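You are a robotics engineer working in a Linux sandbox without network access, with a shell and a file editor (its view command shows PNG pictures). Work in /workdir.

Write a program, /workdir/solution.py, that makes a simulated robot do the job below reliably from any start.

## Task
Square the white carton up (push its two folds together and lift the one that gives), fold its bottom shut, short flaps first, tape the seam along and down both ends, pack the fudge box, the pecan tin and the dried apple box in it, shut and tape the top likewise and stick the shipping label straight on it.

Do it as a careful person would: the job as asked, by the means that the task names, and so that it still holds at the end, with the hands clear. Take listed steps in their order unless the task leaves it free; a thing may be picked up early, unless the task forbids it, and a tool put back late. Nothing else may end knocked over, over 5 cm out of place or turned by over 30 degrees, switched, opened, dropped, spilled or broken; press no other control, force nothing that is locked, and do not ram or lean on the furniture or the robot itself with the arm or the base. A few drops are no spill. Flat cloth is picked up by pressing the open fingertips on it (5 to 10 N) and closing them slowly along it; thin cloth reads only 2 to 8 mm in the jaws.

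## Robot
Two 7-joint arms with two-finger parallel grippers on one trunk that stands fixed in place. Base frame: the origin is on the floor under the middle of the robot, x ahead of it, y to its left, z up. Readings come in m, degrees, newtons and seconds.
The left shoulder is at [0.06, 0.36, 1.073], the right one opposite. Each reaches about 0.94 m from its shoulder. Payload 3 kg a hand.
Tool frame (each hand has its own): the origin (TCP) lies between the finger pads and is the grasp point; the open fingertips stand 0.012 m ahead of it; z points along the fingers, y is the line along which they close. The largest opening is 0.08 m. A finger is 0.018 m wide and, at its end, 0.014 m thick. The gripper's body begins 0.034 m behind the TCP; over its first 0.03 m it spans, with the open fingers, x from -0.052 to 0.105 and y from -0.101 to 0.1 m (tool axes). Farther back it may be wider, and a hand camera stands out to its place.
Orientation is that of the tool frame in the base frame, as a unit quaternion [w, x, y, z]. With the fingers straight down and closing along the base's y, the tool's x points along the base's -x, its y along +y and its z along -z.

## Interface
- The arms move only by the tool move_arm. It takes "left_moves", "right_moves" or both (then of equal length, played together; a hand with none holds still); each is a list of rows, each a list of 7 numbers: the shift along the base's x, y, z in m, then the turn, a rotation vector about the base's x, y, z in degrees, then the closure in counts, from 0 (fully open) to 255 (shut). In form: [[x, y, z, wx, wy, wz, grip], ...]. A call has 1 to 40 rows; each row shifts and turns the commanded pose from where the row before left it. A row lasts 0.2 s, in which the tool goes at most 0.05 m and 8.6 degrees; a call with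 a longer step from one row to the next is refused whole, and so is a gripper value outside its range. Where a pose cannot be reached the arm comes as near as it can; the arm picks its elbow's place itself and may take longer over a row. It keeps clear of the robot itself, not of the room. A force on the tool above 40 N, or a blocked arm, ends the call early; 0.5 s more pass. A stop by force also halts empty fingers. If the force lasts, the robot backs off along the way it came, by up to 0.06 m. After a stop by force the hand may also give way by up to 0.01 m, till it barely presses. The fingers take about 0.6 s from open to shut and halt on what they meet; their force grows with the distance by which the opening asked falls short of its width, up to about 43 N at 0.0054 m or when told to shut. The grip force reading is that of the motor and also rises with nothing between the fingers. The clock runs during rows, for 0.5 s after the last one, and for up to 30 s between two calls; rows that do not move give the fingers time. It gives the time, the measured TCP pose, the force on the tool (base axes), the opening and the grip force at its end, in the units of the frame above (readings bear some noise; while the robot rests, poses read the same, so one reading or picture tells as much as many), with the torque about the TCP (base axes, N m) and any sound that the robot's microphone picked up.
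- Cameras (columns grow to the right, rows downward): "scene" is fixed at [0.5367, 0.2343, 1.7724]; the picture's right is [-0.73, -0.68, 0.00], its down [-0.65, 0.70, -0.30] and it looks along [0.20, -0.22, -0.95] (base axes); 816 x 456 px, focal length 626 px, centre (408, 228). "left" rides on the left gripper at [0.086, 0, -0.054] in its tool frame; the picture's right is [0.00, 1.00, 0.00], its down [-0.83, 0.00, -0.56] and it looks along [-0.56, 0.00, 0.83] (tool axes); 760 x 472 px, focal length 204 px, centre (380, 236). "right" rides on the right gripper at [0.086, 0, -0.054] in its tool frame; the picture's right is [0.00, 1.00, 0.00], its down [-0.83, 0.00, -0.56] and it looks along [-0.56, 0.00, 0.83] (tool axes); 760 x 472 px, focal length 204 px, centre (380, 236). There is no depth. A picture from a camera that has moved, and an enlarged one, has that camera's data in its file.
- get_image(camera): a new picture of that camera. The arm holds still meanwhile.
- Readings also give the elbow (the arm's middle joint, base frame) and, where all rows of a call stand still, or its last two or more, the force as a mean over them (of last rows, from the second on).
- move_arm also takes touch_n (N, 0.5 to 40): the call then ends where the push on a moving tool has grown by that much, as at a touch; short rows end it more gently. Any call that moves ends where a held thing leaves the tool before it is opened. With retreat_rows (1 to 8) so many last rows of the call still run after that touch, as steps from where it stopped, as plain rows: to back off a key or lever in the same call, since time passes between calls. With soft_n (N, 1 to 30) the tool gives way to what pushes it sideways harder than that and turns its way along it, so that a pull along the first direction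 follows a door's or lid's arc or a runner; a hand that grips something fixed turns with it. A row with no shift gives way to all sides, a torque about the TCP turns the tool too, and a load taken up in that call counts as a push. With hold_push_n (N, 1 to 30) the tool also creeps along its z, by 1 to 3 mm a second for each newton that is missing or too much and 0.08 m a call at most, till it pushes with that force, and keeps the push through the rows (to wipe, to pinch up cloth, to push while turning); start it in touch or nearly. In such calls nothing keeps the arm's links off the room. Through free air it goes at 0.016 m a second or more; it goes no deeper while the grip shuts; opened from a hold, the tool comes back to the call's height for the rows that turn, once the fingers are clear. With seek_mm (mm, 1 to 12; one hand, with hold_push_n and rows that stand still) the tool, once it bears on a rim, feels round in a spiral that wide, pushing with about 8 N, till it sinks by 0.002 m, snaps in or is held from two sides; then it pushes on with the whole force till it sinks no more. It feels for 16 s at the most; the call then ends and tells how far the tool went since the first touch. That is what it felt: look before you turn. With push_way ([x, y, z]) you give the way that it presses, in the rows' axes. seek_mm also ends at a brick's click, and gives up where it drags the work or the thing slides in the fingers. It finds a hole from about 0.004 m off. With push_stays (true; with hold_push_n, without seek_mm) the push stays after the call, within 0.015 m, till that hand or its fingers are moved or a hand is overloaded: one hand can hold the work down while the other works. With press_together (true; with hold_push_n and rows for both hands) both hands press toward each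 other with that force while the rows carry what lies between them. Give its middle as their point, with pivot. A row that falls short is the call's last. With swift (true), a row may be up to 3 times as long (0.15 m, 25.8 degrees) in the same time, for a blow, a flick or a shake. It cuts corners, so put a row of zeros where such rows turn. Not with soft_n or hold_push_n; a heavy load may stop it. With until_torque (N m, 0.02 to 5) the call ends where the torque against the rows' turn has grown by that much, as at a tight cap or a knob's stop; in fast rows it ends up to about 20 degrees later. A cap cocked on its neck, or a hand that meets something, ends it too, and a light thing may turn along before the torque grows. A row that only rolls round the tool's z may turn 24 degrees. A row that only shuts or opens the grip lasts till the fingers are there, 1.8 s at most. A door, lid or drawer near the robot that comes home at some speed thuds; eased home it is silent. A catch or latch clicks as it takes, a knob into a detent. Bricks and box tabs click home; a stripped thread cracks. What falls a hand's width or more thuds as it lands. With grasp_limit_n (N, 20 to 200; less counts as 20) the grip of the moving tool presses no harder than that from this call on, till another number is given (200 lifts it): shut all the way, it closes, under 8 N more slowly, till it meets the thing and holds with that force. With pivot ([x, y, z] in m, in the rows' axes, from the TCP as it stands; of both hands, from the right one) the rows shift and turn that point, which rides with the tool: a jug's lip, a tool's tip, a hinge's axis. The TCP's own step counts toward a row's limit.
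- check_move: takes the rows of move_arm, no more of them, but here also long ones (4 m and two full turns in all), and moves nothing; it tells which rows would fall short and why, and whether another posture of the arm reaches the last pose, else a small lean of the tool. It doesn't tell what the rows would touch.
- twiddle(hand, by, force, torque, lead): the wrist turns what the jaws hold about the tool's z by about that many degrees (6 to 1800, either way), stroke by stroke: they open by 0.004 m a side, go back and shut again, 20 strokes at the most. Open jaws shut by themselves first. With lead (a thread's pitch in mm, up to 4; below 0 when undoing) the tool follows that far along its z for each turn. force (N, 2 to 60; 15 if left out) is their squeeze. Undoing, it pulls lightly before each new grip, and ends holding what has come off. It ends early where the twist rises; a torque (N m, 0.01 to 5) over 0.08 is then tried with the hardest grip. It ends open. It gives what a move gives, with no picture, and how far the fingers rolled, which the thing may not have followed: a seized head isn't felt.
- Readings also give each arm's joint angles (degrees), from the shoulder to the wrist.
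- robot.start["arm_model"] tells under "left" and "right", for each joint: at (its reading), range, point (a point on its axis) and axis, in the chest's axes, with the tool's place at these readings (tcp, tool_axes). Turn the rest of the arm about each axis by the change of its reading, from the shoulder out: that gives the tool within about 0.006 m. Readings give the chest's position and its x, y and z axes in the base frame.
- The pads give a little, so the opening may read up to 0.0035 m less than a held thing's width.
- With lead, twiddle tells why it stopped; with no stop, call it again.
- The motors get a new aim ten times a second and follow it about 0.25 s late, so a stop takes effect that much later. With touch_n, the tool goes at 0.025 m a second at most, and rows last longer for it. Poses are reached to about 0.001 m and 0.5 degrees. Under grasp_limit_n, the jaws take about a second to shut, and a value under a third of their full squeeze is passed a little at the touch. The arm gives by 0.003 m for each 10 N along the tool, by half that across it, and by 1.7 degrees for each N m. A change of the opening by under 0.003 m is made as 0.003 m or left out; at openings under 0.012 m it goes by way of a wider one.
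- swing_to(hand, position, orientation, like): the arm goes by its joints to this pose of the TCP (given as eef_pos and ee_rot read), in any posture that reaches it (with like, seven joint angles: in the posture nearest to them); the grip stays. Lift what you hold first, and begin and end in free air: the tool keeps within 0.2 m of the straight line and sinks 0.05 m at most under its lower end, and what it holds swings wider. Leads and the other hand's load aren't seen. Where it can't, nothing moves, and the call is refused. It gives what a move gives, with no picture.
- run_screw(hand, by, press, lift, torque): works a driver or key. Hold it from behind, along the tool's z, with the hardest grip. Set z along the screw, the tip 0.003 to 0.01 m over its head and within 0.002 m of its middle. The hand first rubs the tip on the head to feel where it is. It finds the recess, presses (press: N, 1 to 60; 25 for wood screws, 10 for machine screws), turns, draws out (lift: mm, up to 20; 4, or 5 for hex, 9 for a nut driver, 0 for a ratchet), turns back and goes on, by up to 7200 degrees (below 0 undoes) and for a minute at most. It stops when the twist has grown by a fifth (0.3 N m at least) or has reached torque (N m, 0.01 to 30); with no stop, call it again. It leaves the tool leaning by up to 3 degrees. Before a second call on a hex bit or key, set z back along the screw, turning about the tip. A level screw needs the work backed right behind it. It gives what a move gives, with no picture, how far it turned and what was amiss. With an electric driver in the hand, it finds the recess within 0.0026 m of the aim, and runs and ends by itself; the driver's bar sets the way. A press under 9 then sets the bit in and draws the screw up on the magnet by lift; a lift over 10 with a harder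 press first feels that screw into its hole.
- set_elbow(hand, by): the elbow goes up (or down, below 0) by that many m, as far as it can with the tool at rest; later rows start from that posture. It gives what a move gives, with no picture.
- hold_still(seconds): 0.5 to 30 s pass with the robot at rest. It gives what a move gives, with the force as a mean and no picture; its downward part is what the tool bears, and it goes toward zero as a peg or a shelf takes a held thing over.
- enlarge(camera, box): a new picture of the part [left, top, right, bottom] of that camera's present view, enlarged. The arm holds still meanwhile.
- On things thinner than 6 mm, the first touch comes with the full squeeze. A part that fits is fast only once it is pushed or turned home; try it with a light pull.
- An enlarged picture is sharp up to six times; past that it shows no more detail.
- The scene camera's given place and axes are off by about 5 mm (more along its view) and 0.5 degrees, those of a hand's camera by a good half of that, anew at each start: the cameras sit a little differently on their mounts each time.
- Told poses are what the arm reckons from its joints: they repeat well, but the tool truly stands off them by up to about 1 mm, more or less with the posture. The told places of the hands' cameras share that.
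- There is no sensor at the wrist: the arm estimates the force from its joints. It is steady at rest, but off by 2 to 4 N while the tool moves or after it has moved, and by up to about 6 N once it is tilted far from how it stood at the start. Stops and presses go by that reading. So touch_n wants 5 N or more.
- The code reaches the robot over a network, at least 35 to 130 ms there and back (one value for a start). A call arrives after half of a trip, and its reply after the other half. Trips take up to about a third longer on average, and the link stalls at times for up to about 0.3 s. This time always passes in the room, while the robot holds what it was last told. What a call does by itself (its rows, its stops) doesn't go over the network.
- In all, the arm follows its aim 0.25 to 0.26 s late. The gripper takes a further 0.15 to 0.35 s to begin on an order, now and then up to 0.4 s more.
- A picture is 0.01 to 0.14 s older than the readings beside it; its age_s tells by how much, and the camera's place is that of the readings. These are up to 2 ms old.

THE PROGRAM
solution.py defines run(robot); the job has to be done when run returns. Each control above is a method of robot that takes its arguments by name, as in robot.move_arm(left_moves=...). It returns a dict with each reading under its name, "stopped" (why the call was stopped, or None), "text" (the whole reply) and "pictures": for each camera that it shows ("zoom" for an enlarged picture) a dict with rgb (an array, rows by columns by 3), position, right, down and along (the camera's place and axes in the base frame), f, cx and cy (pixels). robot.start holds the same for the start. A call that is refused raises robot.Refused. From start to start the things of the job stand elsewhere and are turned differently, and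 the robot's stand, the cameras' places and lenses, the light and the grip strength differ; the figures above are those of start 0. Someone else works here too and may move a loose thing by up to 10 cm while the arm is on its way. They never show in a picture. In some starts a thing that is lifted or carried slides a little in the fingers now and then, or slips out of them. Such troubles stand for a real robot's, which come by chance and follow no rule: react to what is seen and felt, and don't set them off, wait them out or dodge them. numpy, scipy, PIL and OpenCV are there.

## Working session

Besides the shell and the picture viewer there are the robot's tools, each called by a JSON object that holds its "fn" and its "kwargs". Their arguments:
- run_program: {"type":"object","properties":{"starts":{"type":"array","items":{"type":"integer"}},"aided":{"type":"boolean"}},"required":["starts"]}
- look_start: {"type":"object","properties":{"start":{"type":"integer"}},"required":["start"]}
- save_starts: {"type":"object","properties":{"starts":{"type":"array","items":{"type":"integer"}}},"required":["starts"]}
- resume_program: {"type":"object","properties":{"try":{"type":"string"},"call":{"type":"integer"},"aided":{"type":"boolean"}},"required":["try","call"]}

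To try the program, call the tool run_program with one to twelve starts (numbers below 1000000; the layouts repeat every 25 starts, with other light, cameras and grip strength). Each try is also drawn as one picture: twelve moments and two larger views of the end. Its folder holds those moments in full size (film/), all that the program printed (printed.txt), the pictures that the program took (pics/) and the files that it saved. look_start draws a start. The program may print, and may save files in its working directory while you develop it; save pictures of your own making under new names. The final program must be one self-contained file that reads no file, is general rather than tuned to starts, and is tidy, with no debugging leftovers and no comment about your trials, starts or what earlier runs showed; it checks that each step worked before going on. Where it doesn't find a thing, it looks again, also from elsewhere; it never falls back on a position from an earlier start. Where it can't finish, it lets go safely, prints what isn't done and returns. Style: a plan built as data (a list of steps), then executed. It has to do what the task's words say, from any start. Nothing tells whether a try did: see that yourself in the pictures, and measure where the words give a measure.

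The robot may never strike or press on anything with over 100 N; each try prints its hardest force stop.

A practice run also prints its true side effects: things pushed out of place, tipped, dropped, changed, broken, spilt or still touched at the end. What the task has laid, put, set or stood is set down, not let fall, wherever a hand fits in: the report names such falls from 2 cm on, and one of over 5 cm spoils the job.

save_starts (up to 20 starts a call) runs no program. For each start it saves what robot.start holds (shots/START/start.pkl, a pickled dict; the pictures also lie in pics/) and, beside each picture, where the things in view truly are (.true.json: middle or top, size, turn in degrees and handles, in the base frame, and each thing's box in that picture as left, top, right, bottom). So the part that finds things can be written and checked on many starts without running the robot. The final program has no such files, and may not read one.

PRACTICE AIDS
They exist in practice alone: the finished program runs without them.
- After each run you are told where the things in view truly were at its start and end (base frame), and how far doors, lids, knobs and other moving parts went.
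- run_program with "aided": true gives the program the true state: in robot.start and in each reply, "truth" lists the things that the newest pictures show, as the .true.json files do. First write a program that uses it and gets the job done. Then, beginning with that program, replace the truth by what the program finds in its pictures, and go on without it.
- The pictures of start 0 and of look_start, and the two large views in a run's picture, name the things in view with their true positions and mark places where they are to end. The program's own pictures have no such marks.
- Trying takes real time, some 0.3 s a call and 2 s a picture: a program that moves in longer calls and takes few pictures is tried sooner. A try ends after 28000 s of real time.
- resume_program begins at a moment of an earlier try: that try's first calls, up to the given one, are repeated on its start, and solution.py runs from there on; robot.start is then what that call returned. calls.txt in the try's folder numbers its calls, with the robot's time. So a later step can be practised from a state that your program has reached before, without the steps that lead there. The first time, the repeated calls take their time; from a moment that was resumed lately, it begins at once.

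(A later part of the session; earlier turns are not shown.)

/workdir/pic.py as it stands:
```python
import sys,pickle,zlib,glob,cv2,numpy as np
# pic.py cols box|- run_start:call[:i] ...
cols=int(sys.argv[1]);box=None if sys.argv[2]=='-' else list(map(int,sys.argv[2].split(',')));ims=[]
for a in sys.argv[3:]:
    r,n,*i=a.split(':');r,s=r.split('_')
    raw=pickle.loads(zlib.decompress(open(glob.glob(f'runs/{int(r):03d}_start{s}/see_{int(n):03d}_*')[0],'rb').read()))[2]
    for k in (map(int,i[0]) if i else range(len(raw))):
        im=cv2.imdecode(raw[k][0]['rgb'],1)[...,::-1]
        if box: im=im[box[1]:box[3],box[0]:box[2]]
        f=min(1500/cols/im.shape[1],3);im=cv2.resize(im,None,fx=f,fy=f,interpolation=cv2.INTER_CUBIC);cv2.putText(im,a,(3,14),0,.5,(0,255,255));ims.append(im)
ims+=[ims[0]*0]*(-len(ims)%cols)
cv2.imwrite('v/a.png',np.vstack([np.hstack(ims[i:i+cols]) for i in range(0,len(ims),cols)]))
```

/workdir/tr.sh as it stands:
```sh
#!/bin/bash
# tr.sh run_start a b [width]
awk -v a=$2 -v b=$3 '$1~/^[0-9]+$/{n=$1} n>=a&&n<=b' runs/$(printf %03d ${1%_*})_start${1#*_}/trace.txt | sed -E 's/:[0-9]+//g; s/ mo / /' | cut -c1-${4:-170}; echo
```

```bash
cd /workdir && cat src/b_see.py
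```

```text
# ---------------------------------------------------------------- the things

WHITE, RED, PURPLE, BLUE, GREEN, YELLOW, ORANGE, SLATE, DARK, HIDDEN = range(10)
TAPE = (YELLOW, ORANGE)
TABLE_HUE = (0.6, -0.12)
# A colour's hue is (log red/green, log blue/green).
HUES = [(WHITE, (0.02, -0.05)), (RED, TABLE_HUE), (PURPLE, (0.47, 0.6)), (BLUE, (-0.3, 0.4)), (GREEN, (-0.5, -0.5)),
        (YELLOW, (0.3, -1.1)), (YELLOW, (0.15, -0.75)), (ORANGE, (0.5, -0.75)), (SLATE, (-0.11, 0.15))]


def votes(pro, neutral=()):
    """For each colour, how it speaks for a thing being at a pixel."""
    table = -np.ones(HIDDEN + 1, np.float32)
    table[[HIDDEN, *neutral]] = 0
    table[list(pro)] = 1
    return table


CARTON, FUDGE, TIN, APPLE, GUN, FEEDER = "carton", "fudge box", "pecan tin", "dried apple box", "tape gun", "label feeder"
GOODS = {FUDGE: (0.1, 0.052, 0.036), TIN: (0.056, 0.056, 0.062), APPLE: (0.085, 0.05, 0.04)}
LOOSE = (*GOODS, GUN)
BODY = {name: [block((-0.5, 0.5), (-0.5, 0.5), (0, 1)) * size] for name, size in GOODS.items()}
# The gun's frame has its origin under the roll's hub and x along the handle; the feeder's is that of its label.
HANDLE = block((-0.183, -0.056), (-0.0366, -0.0146), (0.012, 0.046))
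ROLLER = vec(0.112, -0.0596, 0.029)
GUN_BODY = [HANDLE, drum(0.006, 0, 0.053, (0, 0.058)), drum(*ROLLER[:2], 0.012, (0, 0.058))]
TAPE_SPAN = np.vstack([block([x], [y], (0.005, 0.053)) for x, y in ((0.046, 0.035), (0.121, -0.052))])
LABEL = block((-0.057, 0.057), (-0.038, 0.038), [0.075])
FEEDER_BODY = [block((-0.033, 0.085), (-0.06, 0.06), (0, 0.075)), LABEL]
# A stance is a way in which a thing can rest: how it is tipped over, and the turn after which it looks the same.
FLAT = np.eye(3)
BOX_STANCES = [(FLAT, 180), (rot(X, 90), 180), (rot(X, 90) @ rot(Z, 90), 180)]
# The gun may also lie on its other side, its belly, its back or its nose: so far rolled round its handle, and pitched.
GUN_RESTS = [(0, 0), (180, 0), (90, -7), (-90, -20), (-90, 49)]
# layers: (convex solids, colour votes) to match in pictures; body: blocks to keep clear of.
Kind = namedtuple("Kind", "layers body stances")
KINDS = {
    GUN: Kind([([HANDLE, drum(0.006, 0, 0.036, [0.058])], votes([BLUE], [WHITE, SLATE, DARK, *TAPE])),
               ([*GUN_BODY, TAPE_SPAN], votes([BLUE, *TAPE], [WHITE, SLATE, DARK]))],
              GUN_BODY, [(rot(Y, pitch) @ rot(X, roll), 360) for roll, pitch in GUN_RESTS]),
    FUDGE: Kind([(BODY[FUDGE], votes([PURPLE], [WHITE, SLATE, DARK]))], BODY[FUDGE], BOX_STANCES),
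    TIN: Kind([([drum(0, 0, 0.028, (0, 0.062))], votes([GREEN, YELLOW], [WHITE, DARK, ORANGE]))],
              BODY[TIN], [(FLAT, 1), (rot(X, 90), 180)]),
    APPLE: Kind([(BODY[APPLE], votes([YELLOW], [WHITE, DARK, ORANGE]))], BODY[APPLE], BOX_STANCES),
    FEEDER: Kind([(FEEDER_BODY, votes([SLATE, DARK], [WHITE, BLUE])), ([LABEL], 2 * votes([WHITE]))], FEEDER_BODY, [(FLAT, 360)]),
}


class Placed:
    """What has a place on the table as its first three fields."""

    @property
    def place(self):
        return Place(*self[:3])

    def at(self, place, **changes):
        return self._replace(**place._asdict(), **changes)


class Thing(Placed, namedtuple("Thing", "x y yaw lift roll pitch stance name")):
    """A loose thing: its place, how far it is raised and tilted by what it rests on, and the number of its stance."""

    @classmethod
    def flat(cls, name, place):
        return cls(*place, 0, 0, 0, 0, name)

    @property
    def period(self):
        return KINDS[self.name].stances[self.stance][1]

    @property
    def size(self):
        kind = KINDS[self.name]
        return np.ptp(np.vstack(kind.body) @ kind.stances[self.stance][0].T, axis=0)

    @property
    def askew(self):
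        return bool(self.roll or self.pitch)

    def resting(self, place):
        return self.at(place, lift=0, roll=0, pitch=0)

    def turned_to(self, yaw):
        """The same thing, told by another of the turns in which it looks alike."""
        roll, pitch, _ = rot(Z, self.yaw - yaw) @ (self.roll, self.pitch, 0)
        return self._replace(yaw=yaw, roll=roll, pitch=pitch)

    def pose(self, pose):
        """A pose that is given for the thing at rest at the origin, where the thing is now."""
        middle = Z * self.size[2] / 2
        return self.place.pose(pose.moved(-middle).turned(rot(X, self.roll) @ rot(Y, self.pitch)).moved(middle + self.lift * Z))

    def tipped(self, pose):
        """A pose that is given for the thing lying flat at the origin, as it is when the thing rests there in its stance."""
        kind = KINDS[self.name]
        R, body = kind.stances[self.stance][0], np.vstack(kind.body)
        middle = Z * body[:, 2].max() / 2
        return pose.moved(-middle).turned(R).moved(-Z * ((body - middle) @ R[2]).min())

    def solids(self, parts=None):
        frame = self.pose(self.tipped(Pose(0 * Z, FLAT, 0)))
        return [part @ frame.R.T + frame.p for part in parts or KINDS[self.name].body]

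    def roof(self):
        """Points all over the thing's top."""
        spans = [np.transpose([part.min(axis=0), part.max(axis=0)]) for part in self.at(BASE).solids()]
        return self.place.point(np.vstack([lattice((xs, ys, (top, top)), 0.012) for xs, ys, (_, top) in spans]))


LENGTH, WIDTH, FLAP, BOARD = 0.22, 0.15, 0.075, 0.0035
END, SIDE = LENGTH / 2 + BOARD, WIDTH / 2 + BOARD
ON_FLAPS, ON_BOTTOM, FLOOR = 0.176, 0.1035, 0.005
# The outline of a finger as its hand's camera sees it, in tool axes from the pad's face.
FINGER_OUTLINE = np.array([(-PAD, 0, -0.0056), (-PAD, 0.009, -0.0056), (PAD, 0.009, -0.0056), (PAD, 0.009, 0.0089), (PAD, 0, 0.0089),
                           (PAD, FINGER, 0.0089), (PAD, FINGER, -0.0056), (PAD, 0.0265, -0.0236)])
PANEL = block((-1, 1), (0, 1), (0, 1))
EDGES = np.array([((u, v, 0.7), X) for v in (0, 1) for u in sweep(-0.875, 0.875, 0.125)]
                 + [((u, v, 0.7), Y) for u in (-1, 1) for v in sweep(0.125, 0.875, 0.125)])
# An edge that two panels share counts once.
OWN_EDGES = np.array([[(index % 4 < 2 or abs(u) < 1) and (index < 4 or v > 0) for u, v, _ in EDGES[:, 0]] for index in range(8)])
# Changes to try in fitting: shifts, a turn, turns that leave one end wall where it is, the shear, and each flap.
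CARTON_STEPS = np.insert(np.diag((0.005, 0.005, 1.5, 3, 5, 5, 5, 5)), [3], [(side * 0.006, 0, 3, -3, 0, 0, 0, 0) for side in HANDS], 0)
DOUBT = vec(0, 0, 1.5, 1.5, 0.45, 0.45, 0.45, 0.45)
CARD_VOTES = votes([WHITE, ORANGE], [DARK, SLATE, PURPLE, GREEN, YELLOW, BLUE])


class Carton(Placed, namedtuple("Carton", "x y yaw shear near far left right rim lying")):
    """The carton: its place, the angle of its corners, how far each flap at its mouth is folded in,
    the height of their hinges when it stands, and whether it lies with its mouth toward -x."""

    @property
    def spread(self):
        """Whether it stands with its flaps bent out, ready for packing."""
        return not self.lying and max(self.left, self.right) < -20

    def holds(self, thing):
        return self.rim == ON_BOTTOM and (abs(self.place.local((thing.x, thing.y, 0))) < (SIDE, END, 1)).all()

    def panels(self):
        """For the four walls and then their flaps: the middle of the foot, and the half width, height and thickness."""
        across = vec(sin(self.shear), -cos(self.shear), 0) * WIDTH / 2
        along, outward = Y * LENGTH / 2, vec(cos(self.shear), sin(self.shear), 0)
        walls, flaps = [], []
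        for middle, half, normal, angle, drop in (
                (-across, along, -X, self.near, 0), (across, along, X, self.far, 0),
                (along, across, outward, self.left, 0.004), (-along, across, -outward, self.right, 0.004)):
            up, face = Z * cos(angle) - normal * sin(angle), normal * cos(angle) + Z * sin(angle)
            walls.append((middle, half, self.rim * Z, BOARD * normal))
            flaps.append((middle + (self.rim - drop) * Z, 0.98 * half, FLAP * up, BOARD * face))
        panels = np.array(walls + flaps)
        if self.lying:
            panels = panels @ rot(Y, 90)
            panels[:, 0] += (self.rim + FLAP) / 2, 0, across[0] + BOARD
        return self.place.point(panels[:, 0]), panels[:, 1:] @ rot(Z, self.yaw).T

    def solids(self, hollow=False):
        feet, sizes = self.panels()
        corners = feet[:, None] + PANEL @ sizes
        return list(corners) if hollow else [np.vstack(corners[:4]), *corners[4:]]

    def edges(self, eye):
        """Points on the panels' edges that show from the eye, and each edge's direction there."""
        feet, sizes = self.panels()
        points, ways = (feet[:, None] + EDGES[:, 0] @ sizes)[OWN_EDGES], (EDGES[:, 1] @ sizes)[OWN_EDGES]
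        start, end = ((p - feet[:, None]) @ np.linalg.inv(sizes) - (0, 0.5, 0.5) for p in (eye, points))
        part = start[..., 2:] / (start - end + 1e-9)[..., 2:]
        crossed = (abs(start + part * (end - start)) < (1, 0.5, 1)) & (0 < part) & (part < 0.99)
        shown = ~crossed.all(axis=2).any(axis=0)
        return points[shown], ways[shown]


# ---------------------------------------------------------------- seeing

class View:
    """A picture, sorted into colours."""

    def __init__(self, picture, hidden):
        rgb = cv2.GaussianBlur(picture["rgb"].astype(np.float32), (0, 0), 0.7) + 4
        self.rgb = cv2.resize(rgb, None, fx=2, fy=2)
        self.eye = np.array(picture["position"]) - TABLE_TOP
        self.axes = np.array([picture["right"], picture["down"], picture["along"]], float)
        self.focal, self.centre = 2 * picture["f"], 2 * vec(picture["cx"], picture["cy"]) - 0.5
        self.hidden = self.cover(hidden, 10)
        self.hidden[int(self.centre[1] + 0.74 * self.focal):] = True
        shade = cv2.GaussianBlur(np.log(self.rgb[..., 1]), (0, 0), 1.2)
        self.slopes = np.dstack([*np.gradient(shade), ~self.hidden])
        self.colours = None

    def hues(self):
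        return np.log(self.rgb[..., ::2] / self.rgb[..., 1:2])

    def table_light(self):
        """The colour cast and the brightness that the red table top shows."""
        seen = ~self.hidden[::4, ::4]
        hues, bright = self.hues()[::4, ::4][seen], self.rgb[::4, ::4, 0][seen]
        reddish = abs(hues[:, 1] - TABLE_HUE[1]) < 0.35
        table = reddish & (hues[:, 0] > np.percentile(hues[reddish, 0], 95) - 0.2)
        return np.median(hues[table], axis=0) - TABLE_HUE, np.median(bright[table])

    def sort_colours(self, cast, brightness):
        ticks = (np.arange(128) - 63.5) / 32
        gaps = [np.add.outer((ticks - red) ** 2, (ticks - blue) ** 2) for _, (red, blue) in HUES]
        nearest = np.array([colour for colour, _ in HUES], np.uint8)[np.argmin(gaps, axis=0)]
        index = np.clip((self.hues() - np.float32(cast)) * 32 + 64, 0, 127).astype(np.uint8)
        self.colours = nearest[index[..., 0], index[..., 1]]
        self.colours[(self.colours == WHITE) & (self.rgb[..., 1] < 0.55 * brightness)] = DARK
        self.colours[(self.colours == SLATE) & (self.rgb[..., 1] > 0.9 * brightness)] = WHITE
        self.colours[self.hidden] = HIDDEN

    def project(self, points):
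        seen = (points - self.eye) @ self.axes.T
        return self.centre + self.focal * seen[..., :2] / np.maximum(seen[..., 2:], 0.02)

    def draw(self, mask, solids, corner=(0, 0)):
        for points in solids:
            outline = cv2.convexHull(np.rint((self.project(points) - corner) * 16).astype(np.int32))
            cv2.fillConvexPoly(mask, outline, 1, shift=4)
        return mask

    def cover(self, solids, margin=0):
        """The pixels that the solids cover."""
        ahead = [points for points in solids if ((points - self.eye) @ self.axes[2]).max() > 0.02]
        mask = self.draw(np.zeros(self.rgb.shape[:2], np.uint8), ahead)
        return cv2.dilate(mask, np.ones((2 * margin + 1,) * 2)) > 0

    def sample(self, image, points, outside=0):
        """The image's values where a grid of points shows."""
        return cv2.remap(image, self.project(points).astype(np.float32), None, cv2.INTER_NEAREST,
                         borderMode=cv2.BORDER_CONSTANT, borderValue=outside)

    def shows(self, colours, points):
        """For each point, whether the picture has one of the colours there."""
        return np.isin(self.sample(self.colours, points[None], HIDDEN)[0], colours)

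    def contrast(self, points, ways, robot=False):
        """How well the picture bears out edges that run these ways through the points."""
        run = self.project(points + 0.01 * ways) - self.project(points)
        down, right, seen = self.sample(self.slopes, points[None])[0].T
        slope = abs(right * run[:, 1] - down * run[:, 0]) / (np.linalg.norm(run, axis=1) + 1e-9)
        return (slope / (slope + (0.1 if robot else 0.012)) - 0.45) @ np.maximum(seen, robot)

    def mount_error(self, pose):
        """How far a hand's camera sits off its stated place, in tool axes, going by where the open fingers show."""
        corners = FINGER_OUTLINE + pose.w / 2 * Y
        marks = np.array([(start + part * way, way) * vec(1, side, 1) for start, way in zip(corners, np.diff(corners, axis=0))
                          for part in sweep(0.15, 0.85, 0.14) for side in (1, -1)]) @ pose.R.T

        def score(error):
            return self.contrast(marks[:, 0] + pose.p - pose.R @ error, marks[:, 1], robot=True) - 2e4 * error @ error

        return climb(score, max(block(*[sweep(-0.009, 0.009, 0.0015)] * 3), key=score), 0.001 * np.eye(3), 4)[0]

    def ground(self):
        """Where each pixel's ray meets the table's plane."""
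        columns, rows = np.meshgrid(*(np.arange(n, dtype=np.float32) for n in self.rgb.shape[1::-1]))
        rays = np.dstack([columns - self.centre[0], rows - self.centre[1], np.full_like(rows, self.focal)]) @ self.axes
        return self.eye + rays * (self.eye[2] / np.maximum(-rays[..., 2:], 1))


class Evidence:
    """The votes of the pixels of one picture around some solids."""

    def __init__(self, view, ballot, solids, margin):
        points = np.vstack(solids)
        self.view, self.pixel = view, max((points.mean(0) - view.eye) @ view.axes[2], 0.05) / view.focal
        pixels, size = view.project(points), np.array(ballot.shape[::-1])
        self.corner = np.clip(pixels.min(0) - margin / self.pixel, 0, size - 2).astype(int)
        end = np.clip(pixels.max(0) + margin / self.pixel, self.corner + 2, size).astype(int)
        self.ballot = ballot[self.corner[1]:end[1], self.corner[0]:end[0]]
        self.soft = cv2.GaussianBlur(self.ballot, (0, 0), 2)

    def mask(self, solids):
        return self.view.draw(np.zeros(self.soft.shape, np.uint8), solids, self.corner)

    def score(self, solids):
        """The area that speaks for the solids less that against them, in square centimetres."""
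        mask = self.mask(solids)
        return cv2.mean(self.soft, mask)[0] * cv2.countNonZero(mask) * (100 * self.pixel) ** 2

    def tally(self, solids):
        """Pixel counts: for and against inside the outline, all inside, and for and against just outside."""
        mask = self.mask(solids)
        rim, band = (cv2.dilate(mask, np.ones((2 * int(width / self.pixel) + 1,) * 2)) for width in (0.003, 0.012))
        inside, outside = self.ballot[mask > 0], self.ballot[band > rim]
        return vec((inside > 0).sum(), (inside < 0).sum(), inside.size, (outside > 0).sum(), (outside < 0).sum() + 0.2 * outside.size)


# Shares of the pixels: for a thing and against it inside its outline, and for it just outside.
Match = namedtuple("Match", "pro contra spill")


def match(evidence, solids):
    pro, contra, inside, spill, clean = sum(item.tally(solids) for item in evidence)
    return Match(pro / (inside + 1), contra / (inside + 1), spill / (spill + clean + 1))


def climb(score, start, steps, levels):
    """Pattern search for the values with the highest score, by steps that halve from level to level."""
    best, steps = np.array(start, float), np.vstack([steps, -steps])
    top = score(best)
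    for level in range(levels):
        for _ in range(10):
            before = best
            for change in steps / 2 ** level:
                if change.any() and (value := score(best + change)) > top:
                    best, top = best + change, value
            if best is before:
                break
            if (value := score(2 * best - before)) > top:
                best, top = 2 * best - before, value
    return best, top


def fit_thing(guess, layers, fallen):
    """The score and the state of the thing near the guess that best fits the evidence for its layers."""
    def score(values):
        thing = Thing(*values, *guess[6:])
        area = sum(item.score(parts) for solids, items in layers for parts in [thing.solids(solids)] for item in items)
        sunk = max(0, -min(part[:, 2].min() for part in thing.solids())) if fallen else 0
        return area - abs(area) * (0.03 * bool(guess.stance) + abs(values[3:]) @ (0.5, 0.001, 0.001) + 5 * sunk)

    steps = np.diag((0.02, 0.02, 14 * (guess.period > 1), 0.02, 14, 14))
    ends = [climb(score, guess._replace(yaw=guess.yaw + turn)[:6], steps[:3], 2) for turn in range(0, guess.period, 30)]
    start = max(ends, key=lambda end: end[1])[0]
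    steps[:2, :2] = steps[:2, :2] @ rot(Z, -start[2])[:2, :2]
    if fallen:
        rays = [item.view.eye - (*start[:2], 0) for item in layers[0][1]]
        steps = np.vstack([steps] + [0.02 * vec(x / z, y / z, 0, 1, 0, 0) for x, y, z in rays])
    values, top = climb(score, start, steps if fallen else steps[:3] / 4, 5)
    return top, Thing(*values, *guess[6:])._replace(yaw=wrap(values[2], guess.period))


CELL = 0.005
GRID = np.dstack(np.meshgrid(np.arange(0.2, 1.35, CELL), np.arange(-0.95, 1.15, CELL), 0.0, indexing="ij"))


def cells(chart, points):
    """The values of a chart of the table under the points."""
    index = np.clip(np.rint((points[..., :2] - GRID[0, 0, :2]) / CELL), 0, np.array(chart.shape) - 1).astype(int)
    return chart[index[..., 0], index[..., 1]]


def footprint(points):
    corners = np.rint((points[:, 1::-1] - GRID[0, 0, 1::-1]) / CELL * 16).astype(np.int32)
    return cv2.fillConvexPoly(np.zeros(GRID.shape[:2], np.uint8), cv2.convexHull(corners), 1, shift=4) > 0


def depth(region):
    """How far each cell lies inside the region."""
    return cv2.distanceTransform(region.astype(np.uint8), cv2.DIST_L2, 5) * CELL


def patches(region, width, area):
    """The parts of a region that are at least so wide and so large."""
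    opened = cv2.morphologyEx(region.astype(np.uint8), cv2.MORPH_OPEN, np.ones((round(width / CELL),) * 2))
    _, labels, stats, _ = cv2.connectedComponentsWithStats(opened)
    return (labels > 0) & (stats[labels, cv2.CC_STAT_AREA] * CELL ** 2 > area)


class Scene:
    """What is known of the table and the things on it."""

    def __init__(self, rig):
        self.rig, self.light, self.mount_errors = rig, {}, {hand: [] for hand in HANDS}
        self.things, self.carton = {}, None
        self.table = self.clutter = np.zeros(GRID.shape[:2], bool)

    def look(self, *hands):
        views = []
        for hand in hands:
            view, pose, errors = View(self.rig.picture(hand), self.rig.solids(hand)), self.rig.pose(hand), self.mount_errors[hand]
            if hand not in self.light:
                self.light[hand] = view.table_light()
            if len(errors) < 5 and pose.w > 0.075:
                errors.append(view.mount_error(pose))
            view.eye += pose.R @ np.median(errors, axis=0)
            view.sort_colours(*self.light[hand])
            views.append(view)
        return views

    def bodies(self, but=()):
        parts = [part for name, thing in self.things.items() if name not in but for part in thing.solids()]
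        return parts + (self.carton.solids(self.carton.spread) if self.carton and CARTON not in but else [])

    def heights(self, but=(), margin=0.01):
        """A chart of how high things stand on the table."""
        chart = np.minimum(1.6 * depth(self.clutter) + 0.02 * self.clutter, 0.3 * ("clutter" not in but)).astype(np.float32)
        for points in self.bodies(but):
            chart = np.maximum(chart, footprint(points) * np.float32(points[:, 2].max()))
        return cv2.dilate(chart, cv2.getStructuringElement(cv2.MORPH_ELLIPSE, (2 * round(margin / CELL) + 1,) * 2))

    def heights_of(self, name):
        return self.heights(but=[other for other in (*KINDS, CARTON, "clutter") if other != name])

    def chart_table(self, views):
        red = np.any([view.sample(view.colours, GRID, HIDDEN) == RED for view in views], axis=0)
        top = patches(red, 0.025, 0.01) | self.table
        if not top.any():
            raise Trouble("the table is not in sight")
        self.table = footprint(GRID[top])

    def chart_clutter(self, views):
        """Chart whatever stands on the table besides the things of the job."""
        bare, taken = np.zeros((2, *GRID.shape[:2]), bool)
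        for view in views:
            colours = view.sample(np.where(view.cover(self.bodies(), 8), np.uint8(HIDDEN), view.colours), GRID, HIDDEN)
            bare |= colours == RED
            taken |= (colours != RED) & (colours != HIDDEN)
        self.clutter = patches(taken & ~bare & (depth(self.table) > 0.025), 0.015, 0.0005)

    def peaks(self, views, ballots, height, size, near):
        """The likeliest spots on the table for a thing of that size."""
        charts = [view.sample(np.maximum(ballot, 0), GRID + height * Z) for view, ballot in zip(views, ballots)]
        chart = cv2.blur((np.max(charts, axis=0) + np.mean(charts, axis=0)) * (self.table & ~self.clutter), (round(size / CELL),) * 2)
        if near:
            chart[np.linalg.norm(GRID[..., :2] - near[:2], axis=2) > 0.15] = 0
        spots, floor = [], 0.2 * chart.max()
        while len(spots) < 4 and chart.max() > floor:
            spots.append(GRID[np.unravel_index(chart.argmax(), chart.shape)][:2])
            chart[np.linalg.norm(GRID[..., :2] - spots[-1], axis=2) < 1.3 * size] = 0
        return spots

    def ballots(self, views, table, name):
        """Each picture's votes on a thing, without those that the other things account for."""
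        ballots, carton = [], self.carton
        for view in views:
            ballot, covered = table[view.colours], view.cover(self.bodies([name]), 2)
            telling = np.isin(view.colours, (PURPLE, GREEN, BLUE))
            if name in GOODS:
                yellow = view.cover(self.bodies([name, FUDGE, FEEDER, CARTON]), 2)
                if carton and not carton.spread:
                    yellow |= view.cover(carton.solids(), 2)
                telling |= ~yellow
            ballots.append(ballot * (~covered | (view.colours == RED) | (telling & (ballot > 0))))
        return ballots

    def seek(self, name, views, lost=False):
        """Find a thing in the pictures and note how it lies; tell whether it was found.

        One that is lost may lie anywhere, in any stance and on anything."""
        kind, last = KINDS[name], None if lost else self.things.get(name)
        ballots = [self.ballots(views, table, name) for _, table in kind.layers]
        outline, lift, found = np.vstack(kind.layers[0][0]), last.lift if last else 0, []
        fallen = lost or bool(last and last.askew)
        spots = self.peaks(views, ballots[0], lift + 0.8 * outline[:, 2].max(), np.ptp(outline[:, 1]), last)
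        for spot in spots + ([last[:2]] if last and name == GUN else []):
            around = [Place(*spot, yaw).point(outline + lift * Z) for yaw in range(0, 360, 45)]
            layers = [(solids, [Evidence(view, ballot, around, 0.04) for view, ballot in zip(views, layer)])
                      for (solids, _), layer in zip(kind.layers, ballots)]
            stances = range(len(kind.stances)) if fallen else [last.stance if last else 0]
            thing = max(fit_thing(Thing(*spot, last.yaw if last else 0, lift, 0, 0, stance, name), layers, fallen) for stance in stances)[1]
            if fallen and not cells(self.heights([name], 0), thing.roof()).any():
                floor = FLOOR * self.carton.holds(thing)
                thing = max(fit_thing(Thing(*thing[:3], floor, 0, 0, stance, name), layers, False) for stance in stances)[1]
            fits = [match(items, thing.solids(solids)) for solids, items in layers]
            if min(fit.pro for fit in fits) > 0.15:
                found.append((fits[-1].pro - 2 * fits[-1].contra - 1.5 * fits[-1].spill, thing))
        quality, thing = max(found, default=(0, None))
        if quality > 0.05:
            self.things[name] = thing
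        return quality > 0.05

    def confirms(self, name, views):
        """Whether the pictures bear out that a thing lies as noted."""
        solids, table = KINDS[name].layers[0]
        parts = self.things[name].solids(solids)
        return match([Evidence(view, ballot, parts, 0.02) for view, ballot in zip(views, self.ballots(views, table, name))], parts).contra < 0.2

    def fit_carton(self, views, guesses, flat=False):
        """The carton near one of the guesses that best fits the pictures, and how well it does."""
        plain = (depth(self.table) > 0.01) & (depth(~self.clutter) > 0.015)
        around = [part for guess in guesses for part in guess.solids()]
        evidence = [Evidence(view, np.where(cells(plain, view.ground()), ballot, np.minimum(ballot, 0)), around, 0.14)
                    for view, ballot in zip(views, self.ballots(views, CARD_VOTES, CARTON))]
        results = []
        for guess in guesses:
            def outline(values, guess=guess):
                solids = Carton(*values, *guess[8:]).solids()
                return sum(item.score(solids) for item in evidence) - np.sqrt(1 + abs(values - guess[:8])) @ DOUBT

            def score(values, guess=guess, outline=outline):
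                carton = Carton(*values, *guess[8:])
                return outline(values) + 0.4 * sum(view.contrast(*carton.edges(view.eye)) for view in views)

            values, top = climb(outline, guess[:8], 8 * CARTON_STEPS[:3], 7 if flat else 4)
            if not flat:
                values = max((climb(score, start, CARTON_STEPS[:6], 2)[0] for start in (values, guess[:8])), key=score)
                for flap in np.eye(8, dtype=bool)[4:]:
                    values = max([values] + [np.where(flap, angle, values) for angle in range(-70, 106, 5)], key=score)
                values, top = climb(score, values, CARTON_STEPS, 4)
            results.append((top, Carton(*values, *guess[8:])))
        carton = max(results)[1]
        return carton, match(evidence, carton.solids())

    def seek_carton(self, views, guesses):
        """Find the carton near one of the guesses and note how it is; tell whether it was found."""
        carton, fit = self.fit_carton(views, guesses)
        found = fit.pro > 0.08 + 3 * fit.contra
        if found:
            self.carton = carton
        return found

    def seek_lost_carton(self, views):
        spots = self.peaks(views, self.ballots(views, votes([WHITE]), CARTON), 0.07, 0.15, None)
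        return any(self.seek_carton(views, [self.carton.at(Place(*spot, self.carton.yaw + turn)) for turn in (-45, 0, 45, 90)])
                   for spot in sorted(spots, key=self.carton.place.distance))

    def seek_flat_carton(self, views):
        """Find the flat carton, and by the slits between its flaps which way round it lies."""
        found = []
        for spot in self.peaks(views, self.ballots(views, votes([WHITE]), CARTON), 0, 0.22, None):
            guesses = [Carton(*spot, yaw, 2, 0, 0, 0, 0, ON_FLAPS, True) for yaw in (-40, 0, 40)]
            carton, fit = self.fit_carton(views, guesses, flat=True)
            if fit.pro > 0.4 and fit.contra < 0.08 and fit.spill < 0.25:
                found.append((fit.spill + fit.contra - fit.pro, carton))
        if not found:
            return False
        carton = min(found)[1]
        carton = carton._replace(yaw=wrap(carton.yaw, 180))
        slit = {}
        for side in HANDS:
            ys = side * (LENGTH - WIDTH) / 2 + np.arange(-0.015, 0.015, 0.001)
            lines = carton.place.point([[(end * x, y, 0.01) for y in ys] for end in (1, -1) for x in sweep(0.06, 0.115, 0.005)])
            rows = np.vstack([view.sample(view.rgb[..., 1] * ~view.hidden, lines) for view in views])
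            rows = rows[rows.min(axis=1) > 0]
            slit[side] = np.median(1 - rows.min(axis=1) / np.median(rows, axis=1)) if len(rows) else 0.15
        self.carton = carton._replace(yaw=carton.yaw - 180 * (slit[RIGHT] > slit[LEFT]))
        return True
```

View /workdir/v/a.png

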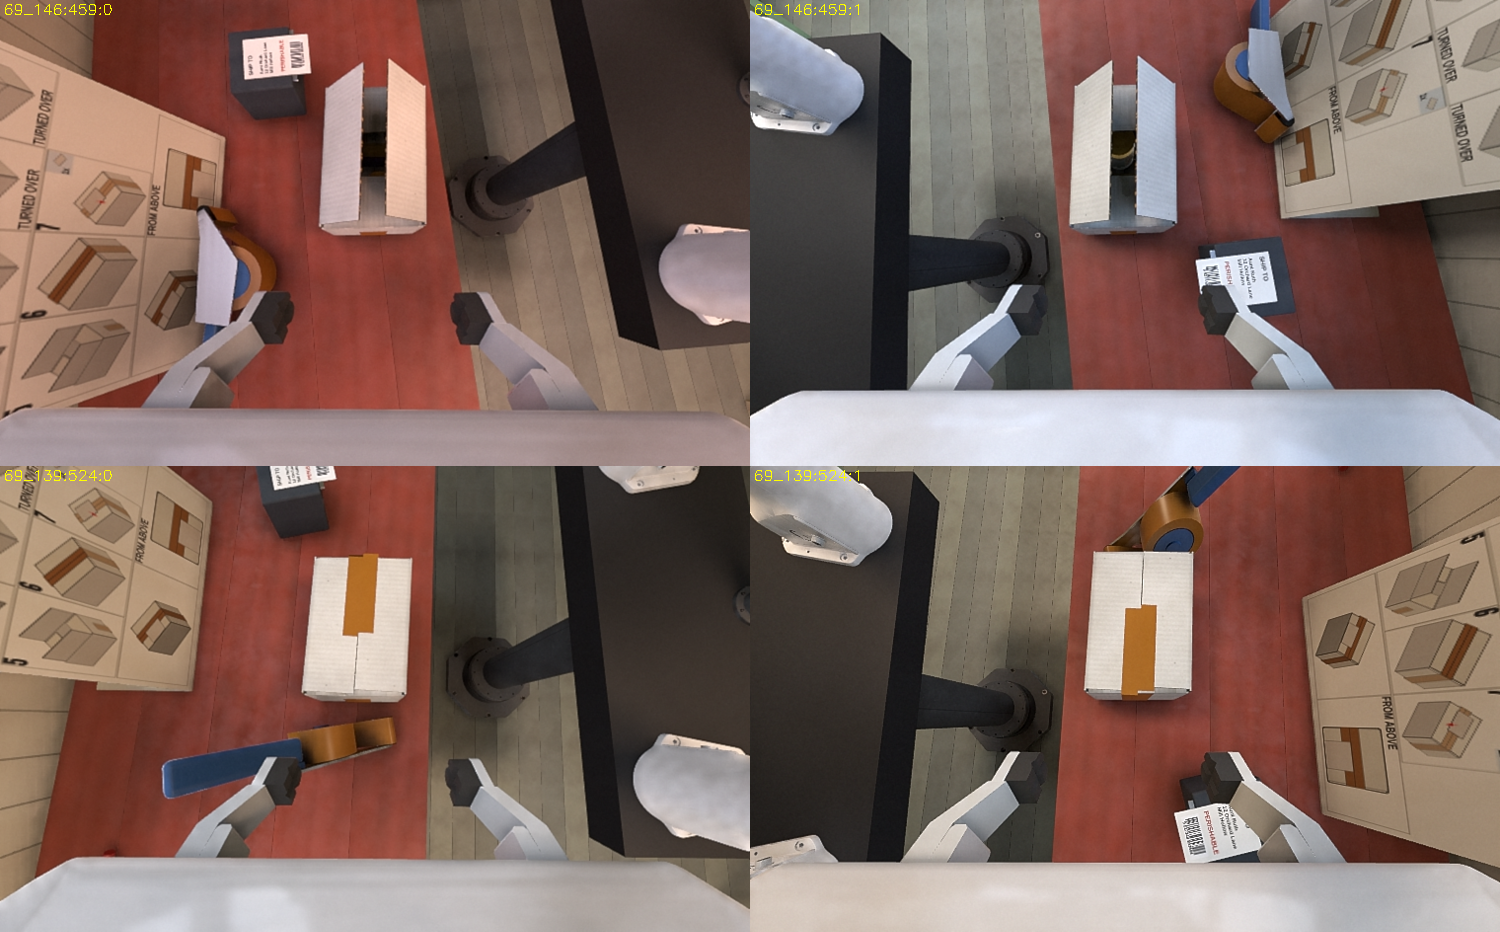

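```bash
cd /workdir && ./tr.sh 69_139 519 543 150 | cut -c1-170; cat v/fakelib.py | head -120; python3 pic.py 2 - 69_139:538:0123 && ls -la v/a.png
```

```text
519 948s travel<lookouts |l p[630 275 300] w79.9 F[-1 -1 0] q[-54 13 54 118 34 59 71] |r p[631 -85 300] w79.7 F[-3 -0 1] q[8 12 11 113 48 51 78] 
522 950s travel<lookouts |l p[660 519 420] w79.9 F[-2 -3 -0] q[-59 24 44 83 16 90 72] |r p[661 -201 419] w79.7 F[-2 -0 1] q[1 8 5 100 35 72 84] 
##     see 524 tape gun [-59 -26 -0] BAD [0. 0. 0. 4.] MOVED [-74 -218] -100 LOST? c[0.734 0.286 0.827] size[0.307 0.125 0.058]
525 979s travel<go_home |l p[680 344 300] w79.9 F[-1 -1 -1] q[-59 36 53 102 38 72 64] |r p[561 -155 300] w79.7 F[-1 0 2] q[-0 3 6 130 74 69 50] 
##     carton 527 [ 0.655  0.095 -2.824] [93 90 90 90 90]  err [1 2 0 -1 -1 -0 0 0] [0.75 0.01 0.01] 
## 20 tape the other half of the top @527 979s
528 982s travel<tip_gun_over |l p[710 342 155] w0.0 F[-3 0 -1] q[-41 61 43 75 15 85 58] 
529 986s tip_gun_over<ready_gun |l p[723 254 94] w0.0 F[-3 3 1] q[-32 67 43 74 15 76 60] 
530 988s travel<go_home |l p[680 345 299] w79.7 F[-1 -4 -0] q[-59 36 54 102 37 71 64] 
##     carton 532 [ 0.649  0.07  -6.934] [93 90 90 90 90]  err [1 1 1 -1 -1 -0 0 0] [0.76 0.01 0.11] 
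533 992s travel<lookouts |l p[630 274 300] w79.7 F[-2 -1 -1] q[-56 15 58 118 32 59 72] |r p[630 -85 299] w79.7 F[-2 0 1] q[9 12 10 113 48 52 78] 
536 994s travel<lookouts |l p[660 519 419] w79.7 F[-2 -2 -3] q[-61 25 46 82 15 90 72] |r p[661 -200 419] w79.7 F[-0 -0 -0] q[3 8 3 100 35 72 85] 
##     see tape gun [  0.724   0.205 178.      0.001   0.      0.      4.   ]
539 1014s travel<go_home |l p[679 345 299] w79.7 F[-2 0 1] q[-60 37 55 102 36 71 65] |r p[560 -155 299] w79.7 F[-3 -1 1] q[1 3 5 131 74 68 50] 
540 1016s sw go_home<observe |r p[560 -155 300] w79.7 F[-2 -1 2] q[-40 4 47 131 73 66 51] 
##     carton 542 [ 0.649  0.07  -6.934] [93 90 90 90 90]  err [1 0 1 -1 -1 -0 0 0] [0.65 0.01 0.03] 
##    TROUBLE 542 Trouble("the tape gun can't be tipped over")
## Could not tape the other half of the top: the tape gun can't be tipped over.

import inspect,glob,pickle,os,time,traceback
exec(compile(''.join(open(f).read() for f in sorted(glob.glob('src/*.py'))),'sol','exec'))
from PIL import Image
np.set_printoptions(precision=3,suppress=True,linewidth=170)
L=pickle.load(open('dev/layouts.pkl','rb'));VERB=os.environ.get('V');L[11][0][GUN]=(.9,.56,-20);L[11][3][(GRID[...,1]>.46)&(GRID[...,0]<1.05)]=0
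class Fake:
    class Refused(Exception): pass
    def __init__(s,S): s.start=S;s.t=0;s.calls=0;s.pics=0;s.notes={};s.pts=[]
    def bind(s,job):
        s.job=job;s.q={h:job.rig.joints(h) for h in HANDS};s.aim=dict(job.rig.aim)
    def note(s,k,v,extra=''):
        if k not in s.notes: s.notes[k]=[0,extra,'<'.join(f'{x.function}:{x.lineno-x.frame.f_code.co_firstlineno}' for x in inspect.stack(0) if hasattr(Job,x.function) and x.function!='travel')]
        s.notes[k][0]=max(s.notes[k][0],round(float(v),3))
    def reply(s):
        r={'stopped':None}
        for h in HANDS:
            a=s.aim[h];n=NAME[h];r.update({n+'_eef_pos':a.p+TABLE_TOP,n+'_ee_rot':np.roll(Rotation.from_matrix(a.R).as_quat(),1),n+'_gripper_width':max(a.w,(.022 if s.job.held.name==GUN else .05) if s.job.held and s.job.held.hand==h else 0),n+'_joint angles':s.q[h],n+'_mean force':[0,0,0]})
        return r
    def check(s,chart):
        P={}
        for h in HANDS:
            a=s.aim[h];J=s.job.rig.arms[h].forward(s.q[h])[2];ball=np.vstack([np.eye(3),-np.eye(3)])
            P[h]=np.vstack([hand_points(a),J[5]+ball*.055,(J[5]*.7+J[3]*.3)+ball*.06]);p=P[h]
            pen=(cells(chart,p)-p[:,2])*cells(s.job.scene.table,p)
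            if pen.max()>.002 and not(pen[:len(HAND_POINTS)].max()<=.002 and pen[-12:].max()<=.002): s.note('hit'+NAME[h][0],pen.max(),p[pen.argmax()])
            if s.rec: s.pts.append(s.job.station.local(p[p[:,2]<.1]))
        d=np.linalg.norm(P[1][::5,None]-P[-1][::5],axis=2).min()
        if d<.012: s.note('hands',.012-d)
    def move_arm(s,left_moves=None,right_moves=None,**kw):
        s.calls+=1;chart=s.job.scene.heights(but=['carton']+[GUN]*s.gun+list(s.job.held or ())[:1],margin=0)
        for i in range(len(left_moves or right_moves)):
            for h,rows in((LEFT,left_moves),(RIGHT,right_moves)):
                if not rows: continue
                r=np.array(rows[i]);assert np.linalg.norm(r[:3])<=.05 and np.linalg.norm(r[3:6])<=8.6
                a=s.aim[h];a=s.aim[h]=Pose(a.p+r[:3],Rotation.from_rotvec(r[3:6],degrees=True).as_matrix()@a.R,.08*(1-r[6]/255))
                q,miss=s.job.rig.arms[h].solve(a,s.q[h],40)
                if abs(q-s.q[h]).max()>35: s.note('jump'+NAME[h][0],abs(q-s.q[h]).max(),I(q))
                s.q[h]=q
                if miss>.002: s.note('miss'+NAME[h][0],miss,I(q)+f' {s.job.rig.arms[h].slack(a):.3f}')
            s.t+=.2
            if i%2==0: s.check(chart)
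        s.check(chart);s.t+=.5;return s.reply()
    def swing_to(s,hand,position,orientation,like):
        h=LEFT if hand=='left' else RIGHT;s.aim[h]=a=Pose(np.array(position)-TABLE_TOP,Rotation.from_quat(np.roll(orientation,-1)).as_matrix(),s.aim[h].w)
        q,miss=s.job.rig.arms[h].solve(a,like,100);s.t+=6;s.note('sw'+hand[0],abs(q-s.q[h]).max().round(),I(q))
        if VERB: print('    swing',hand,s.q[h].round(),q.round())
        s.q[h]=q
        if miss>.002: s.note('swing',miss,q.round())
        return s.reply()
def look(self,*c): self.rig.robot.pics+=len(c);return [type("V",(),{"shows":lambda *a:np.zeros(1)})()]
Scene.look=look;Scene.confirms=Scene.seek=lambda *a,**k:True
Scene.fit_carton=lambda self,v,g,*a,**k:(g[0],Match(1,0,0))
Job.check_held=lambda s:None;Job.pinch=lambda s,*h:s.rig.grip(h,0)
Job.taped=lambda s,side:s.tp[side]
Job.labelled=lambda s:s.tp.get(0,s.now=="press_label") or s.tp.update({0:True})
_rt=Job.roll_tape
def rt(s): _rt(s);s.tp[LEFT]=True
Job.roll_tape=rt
_ob=Job.observe
def ob(s,*g,**k):
    if s.now=='spin': s.tp[RIGHT]=True
    if s.now in('stand_up','clear_table') and g: g=g[-1:]
    if s.now=='lay_down': g=s.outcomes
    return _ob(s,*g,**k)
Job.observe=ob
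def feel(self,place,poses,d,f): self.rig.move(place,{LEFT:poses[:6]});return 5
Job.feel=feel
if os.path.exists('dev/fake_more.py'): exec(open('dev/fake_more.py').read())

def setup(s):
    places,carton,table,clutter,S=L[s];f=Fake(S);job=Job(f);f.bind(job);sc=job.scene
    sc.things={k:Thing.flat(k,Place(*v)) for k,v in places.items()};sc.carton=Carton(*carton);sc.carton=sc.carton if sc.carton.shear<90 else sc.carton._replace(shear=2,yaw=sc.carton.yaw-180)
    sc.table=table;sc.clutter=clutter;f.rec=0;f.gun=0;job.now='';next(job.lookouts());job.station=job.choose_station();return job,f,sc
def I(v): return '['+' '.join(f'{x:.0f}' for x in v)+']'
def upto(job,a,b):
    f=job.rig.robot
    for i,st in list(enumerate(PLAN))[a:b]:
        f.notes={};n=job.now=st.action.__name__;job.tp={1:False,-1:False};f.gun=n=='tape_half';st.action(job,*st.arguments)
import zlib,base64
def rich(x):
    if isinstance(x,tuple) and x and isinstance(x[0],str) and x[0][0]=='@': return globals()[x[0][1:]](*x[1])
    if isinstance(x,dict): return {k:rich(v) for k,v in x.items()}
    return x
def resume(run,ck):
    r,s=run.split('_');n,S,st=pickle.load(open(f'runs/{int(r):03d}_start{s}/ck_{ck}.pkl','rb'));f=Fake(S);job=Job(f)
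    J,Sc,R=map(rich,pickle.loads(zlib.decompress(base64.b64decode(st))));vars(job).update(J);vars(job.scene).update(Sc);vars(job.rig).update(R)
    f.bind(job);f.rec=0;f.gun=0;job.now='';job.tp={1:False,-1:False};return job,f,job.scene
def chartpic(job,extra=()):
    sc=job.scene;h=sc.heights(margin=0);im=np.dstack([sc.table*90+(h>0)*100,np.clip(h*1400,0,255),np.clip(h*1400,0,255)+(ceiling(job.station.point(WORK_ROOM))<.06)*(h==0)*120]).astype(np.uint8)
    for p in extra: im[footprint(p)]=(0,255,0)
    return cv2.resize(np.ascontiguousarray(im[::-1,::-1]),None,fx=2,fy=2,interpolation=0)
-rw-r--r-- 1 agent agent 1824491 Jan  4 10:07 v/a.png
```

```bash
cd /workdir; grep -h "see.*tape gun.*LOST\|see tape gun" runs/06[0-9]_*/log.txt | cut -c1-150 | wc -l;  grep "see.*tape gun.*LOST\|see tape gun" runs/06[0-9]_*/log.txt | sed 's/log.txt: *//; s/size.*//; s/runs.//' | cut -c1-150
```

```text
98
060_start10/see tape gun [  0.942   0.339 -23.      0.      0.      0.      0.   ]
061_start10/see tape gun [  0.942   0.339 -23.438   0.      0.      0.      0.   ]
061_start11/see tape gun [0.901 0.569 0.    0.    0.    0.    0.   ]
061_start18/see tape gun False
061_start18/see 132 tape gun [1 -1 0]  [0. 0. 0. 0.] LOST? c[0.65  0.695 0.769] 
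061_start23/see tape gun [  0.856   0.32  -17.969   0.      0.      0.      0.   ]
061_start23/see tape gun [  0.948   0.303 123.938   0.      0.      0.      0.   ]
061_start6/see 221 tape gun MISSED BAD  MOVED [-63 -167] -30 LOST? c[0.658 0.505 0.786] 
061_start6/see 224 tape gun MISSED BAD  MOVED [-63 -167] -30 LOST? c[0.658 0.505 0.786] 
061_start6/see 227 tape gun MISSED BAD  MOVED [-63 -167] -30 LOST? c[0.658 0.505 0.786] 
061_start6/see 230 tape gun [-238 -62 -175] BAD [-0.003 11.375  0.     0.   ] MOVED [-63 -167] -30 LOST? c[0.658 0.505 0.786] 
061_start6/see 241 tape gun MISSED BAD  MOVED [163 -184] 175 LOST? c[0.658 0.505 0.786] 
061_start6/see 243 tape gun MISSED BAD  LOST? c[0.658 0.505 0.786] 
061_start6/see 280 tape gun MISSED BAD  LOST? c[0.66  0.497 0.786] 
061_start6/see 295 tape gun MISSED BAD  LOST? c[0.705 0.607 0.786] 
063_start1/see tape gun [  0.912   0.47  -19.906   0.      0.      0.      0.   ]
063_start1/see tape gun False
063_start1/see tape gun False
063_start1/see tape gun False
063_start1/see tape gun False
063_start1/see tape gun False
063_start1/see tape gun False
063_start1/see tape gun False
063_start1/see tape gun False
063_start1/see tape gun False
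063_start1/see tape gun False
063_start1/see tape gun False
063_start1/see tape gun False
063_start1/see tape gun False
063_start1/see tape gun False
063_start1/see tape gun False
063_start11/see tape gun [ 0.9    0.568 -0.312  0.     0.     0.     0.   ]
063_start18/see 382 tape gun [-1 -1 -0]  [0. 0. 0. 0.] MOVED [-8 -45] 13 LOST? c[0.579 0.647 0.769] 
063_start23/see tape gun [  0.854   0.321 -17.812   0.      0.      0.      0.   ]
063_start6/see 571 tape gun [-1 3 -0]  [0. 0. 0. 0.] MOVED [-2 -40] -8 LOST? c[0.712 0.681 0.769] 
064_start12/see tape gun [  0.948   0.395 -45.562   0.      0.      0.      0.   ]
064_start16/see 532 tape gun [17 -15 -5] BAD  LOST? c[0.804 0.615 0.769] 
064_start16/see 553 tape gun [-0 1 -141] BAD  LOST? c[0.804 0.615 0.769] 
064_start3/see tape gun [ 0.576  0.29  10.25   0.     0.     0.     0.   ]
064_start5/see 23 tape gun [-26 -8 -4] BAD  LOST? c[0.805 0.41  0.769] 
064_start5/see 29 tape gun [-30 -7 -3] BAD  LOST? c[0.805 0.41  0.769] 
064_start5/see 44 tape gun [-42 1 0] BAD  LOST? c[0.805 0.41  0.769] 
064_start5/see 50 tape gun [-36 -1 -1] BAD  LOST? c[0.805 0.41  0.769] 
064_start5/see 236 tape gun [2 -0 -1]  [0. 0. 0. 0.] MOVED [-8 14] -1 LOST? c[0.787 0.535 0.769] 
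064_start6/see 64 tape gun [-16 -14 -6] BAD  LOST? c[0.709 0.618 0.769] 
064_start6/see 85 tape gun [-17 -16 -7] BAD  LOST? c[0.709 0.618 0.769] 
064_start6/see 106 tape gun [-15 -14 -6] BAD  LOST? c[0.709 0.618 0.769] 
064_start8/see 137 tape gun [-2 -1 -1]  [0. 0. 0. 0.] MOVED [-36 -43] -1 LOST? c[0.776 0.5   0.769] 
064_start8/see 145 tape gun [8 19 6] BAD  LOST? c[0.776 0.5   0.769] 
064_start8/see 151 tape gun [15 -6 -3] BAD  LOST? c[0.776 0.5   0.769] 
064_start8/see 166 tape gun [16 -8 -3] BAD  LOST? c[0.776 0.5   0.769] 
064_start8/see 477 tape gun [-1 -1 0]  [0. 0. 0. 0.] MOVED [-4 -71] -53 LOST? c[0.782 0.472 0.769] 
064_start8/see 484 tape gun [-19 -11 -4] BAD  LOST? c[0.782 0.472 0.769] 
064_start8/see 490 tape gun [-17 -12 -4] BAD  LOST? c[0.782 0.472 0.769] 
064_start8/see 505 tape gun [-19 -11 -4] BAD  LOST? c[0.782 0.472 0.769] 
064_start8/see 511 tape gun [-16 -9 -4] BAD  LOST? c[0.782 0.472 0.769] 
064_start8/see 526 tape gun [-17 -10 -4] BAD  LOST? c[0.782 0.472 0.769] 
064_start8/see 532 tape gun [-16 -10 -4] BAD  LOST? c[0.782 0.472 0.769] 
064_start8/see 553 tape gun [-24 2 1] BAD  LOST? c[0.782 0.472 0.769] 
064_start8/see 568 tape gun [-18 -10 -4] BAD  LOST? c[0.782 0.472 0.769] 
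064_start9/see 484 tape gun [10 18 6] BAD  LOST? c[0.753 0.545 0.769] 
064_start9/see 490 tape gun [12 20 7] BAD  LOST? c[0.753 0.545 0.769] 
064_start9/see 505 tape gun [12 20 7] BAD  LOST? c[0.753 0.545 0.769] 
064_start9/see 511 tape gun [11 18 6] BAD  LOST? c[0.753 0.545 0.769] 
064_start9/see 526 tape gun [11 17 6] BAD  LOST? c[0.753 0.545 0.769] 
064_start9/see 532 tape gun [15 20 7] BAD  LOST? c[0.753 0.545 0.769] 
064_start9/see 547 tape gun [12 18 6] BAD  LOST? c[0.753 0.545 0.769] 
064_start9/see 568 tape gun [12 20 7] BAD  LOST? c[0.753 0.545 0.769] 
064_start9/see 574 tape gun [13 19 7] BAD  LOST? c[0.753 0.545 0.769] 
064_start9/see 589 tape gun [14 20 7] BAD  LOST? c[0.753 0.545 0.769] 
064_start9/see 595 tape gun [-51 -4 -2] BAD  LOST? c[0.753 0.545 0.769] 
067_start100/see 497 tape gun [7 5 -138] BAD  LOST? c[0.754 0.53  0.769] 
067_start100/see 501 tape gun [6 4 -139] BAD  LOST? c[0.754 0.53  0.769] 
067_start100/see 514 tape gun [-20 3 2] BAD  LOST? c[0.754 0.53  0.769] 
067_start100/see 518 tape gun [-18 3 1] BAD  LOST? c[0.754 0.53  0.769] 
067_start100/see 531 tape gun [5 4 -139] BAD  LOST? c[0.754 0.53  0.769] 
067_start100/see 535 tape gun [7 5 -138] BAD  LOST? c[0.754 0.53  0.769] 
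067_start100/see 548 tape gun [6 4 -138] BAD  LOST? c[0.754 0.53  0.769] 
067_start100/see 553 tape gun [7 4 -139] BAD  LOST? c[0.754 0.53  0.769] 
067_start101/see tape gun [  0.918   0.468 -18.812   0.      0.      0.      0.   ]
067_start104/see 114 tape gun [2 2 1]  [0. 0. 0. 0.] MOVED [-30 -25] 169 LOST? c[0.857 0.465 0.769] 
067_start110/see tape gun [  0.938   0.336 -23.      0.      0.      0.      0.   ]
067_start111/see tape gun [ 0.896  0.564 -0.688  0.     0.     0.     0.   ]
067_start123/see tape gun [  0.851   0.322 -17.531   0.      0.      0.      0.   ]
069_start131/see 317 tape gun [2 0 -0]  [ 0.007  7.875 -2.625  0.   ] MOVED [3 -140] -73 LOST? c[0.77  0.621 0.769] 
069_start131/see 643 tape gun [3 -3 -2]  [ 0.008  7.875 -3.5    0.   ] MOVED [-25 19] 18 LOST? c[0.737 0.632 0.769] 
069_start131/see 697 tape gun [-1 1 -0]  [0. 0. 0. 0.] MOVED [-34 -120] -59 LOST? c[0.733 0.52  0.769] 
069_start132/see 227 tape gun [0 -4 -2]  [0. 0. 0. 0.] MOVED [-55 -63] -24 LOST? c[0.824 0.524 0.769] 
069_start132/see 540 tape gun [2 -0 -1]  [0. 0. 0. 0.] MOVED [-118 -130] -62 LOST? c[0.775 0.467 0.769] 
069_start136/see tape gun [0.895 0.566 0.188 0.    0.    0.    0.   ]
069_start136/see tape gun [  0.909   0.528 -43.125   0.      0.      0.      0.   ]
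069_start139/see 147 tape gun [-2 -1 -0]  [0. 0. 0. 0.] MOVED [-105 -54] -131 LOST? c[0.76  0.432 0.769] 
069_start139/see 524 tape gun [-59 -26 -0] BAD [0. 0. 0. 4.] MOVED [-74 -218] -100 LOST? c[0.734 0.286 0.827] 
069_start139/see tape gun [  0.724   0.205 178.      0.001   0.      0.      4.   ]
069_start146/see tape gun [  0.855   0.606 -24.75    0.005  19.25   -1.75    3.   ]
069_start146/see tape gun [  0.868   0.64  -21.5     0.016  11.375  14.875   0.   ]
069_start146/see tape gun [  0.92    0.296 -98.75    0.002   0.875  -2.625   1.   ]
069_start148/see tape gun [  0.855   0.319 -18.219   0.      0.      0.      0.   ]
```

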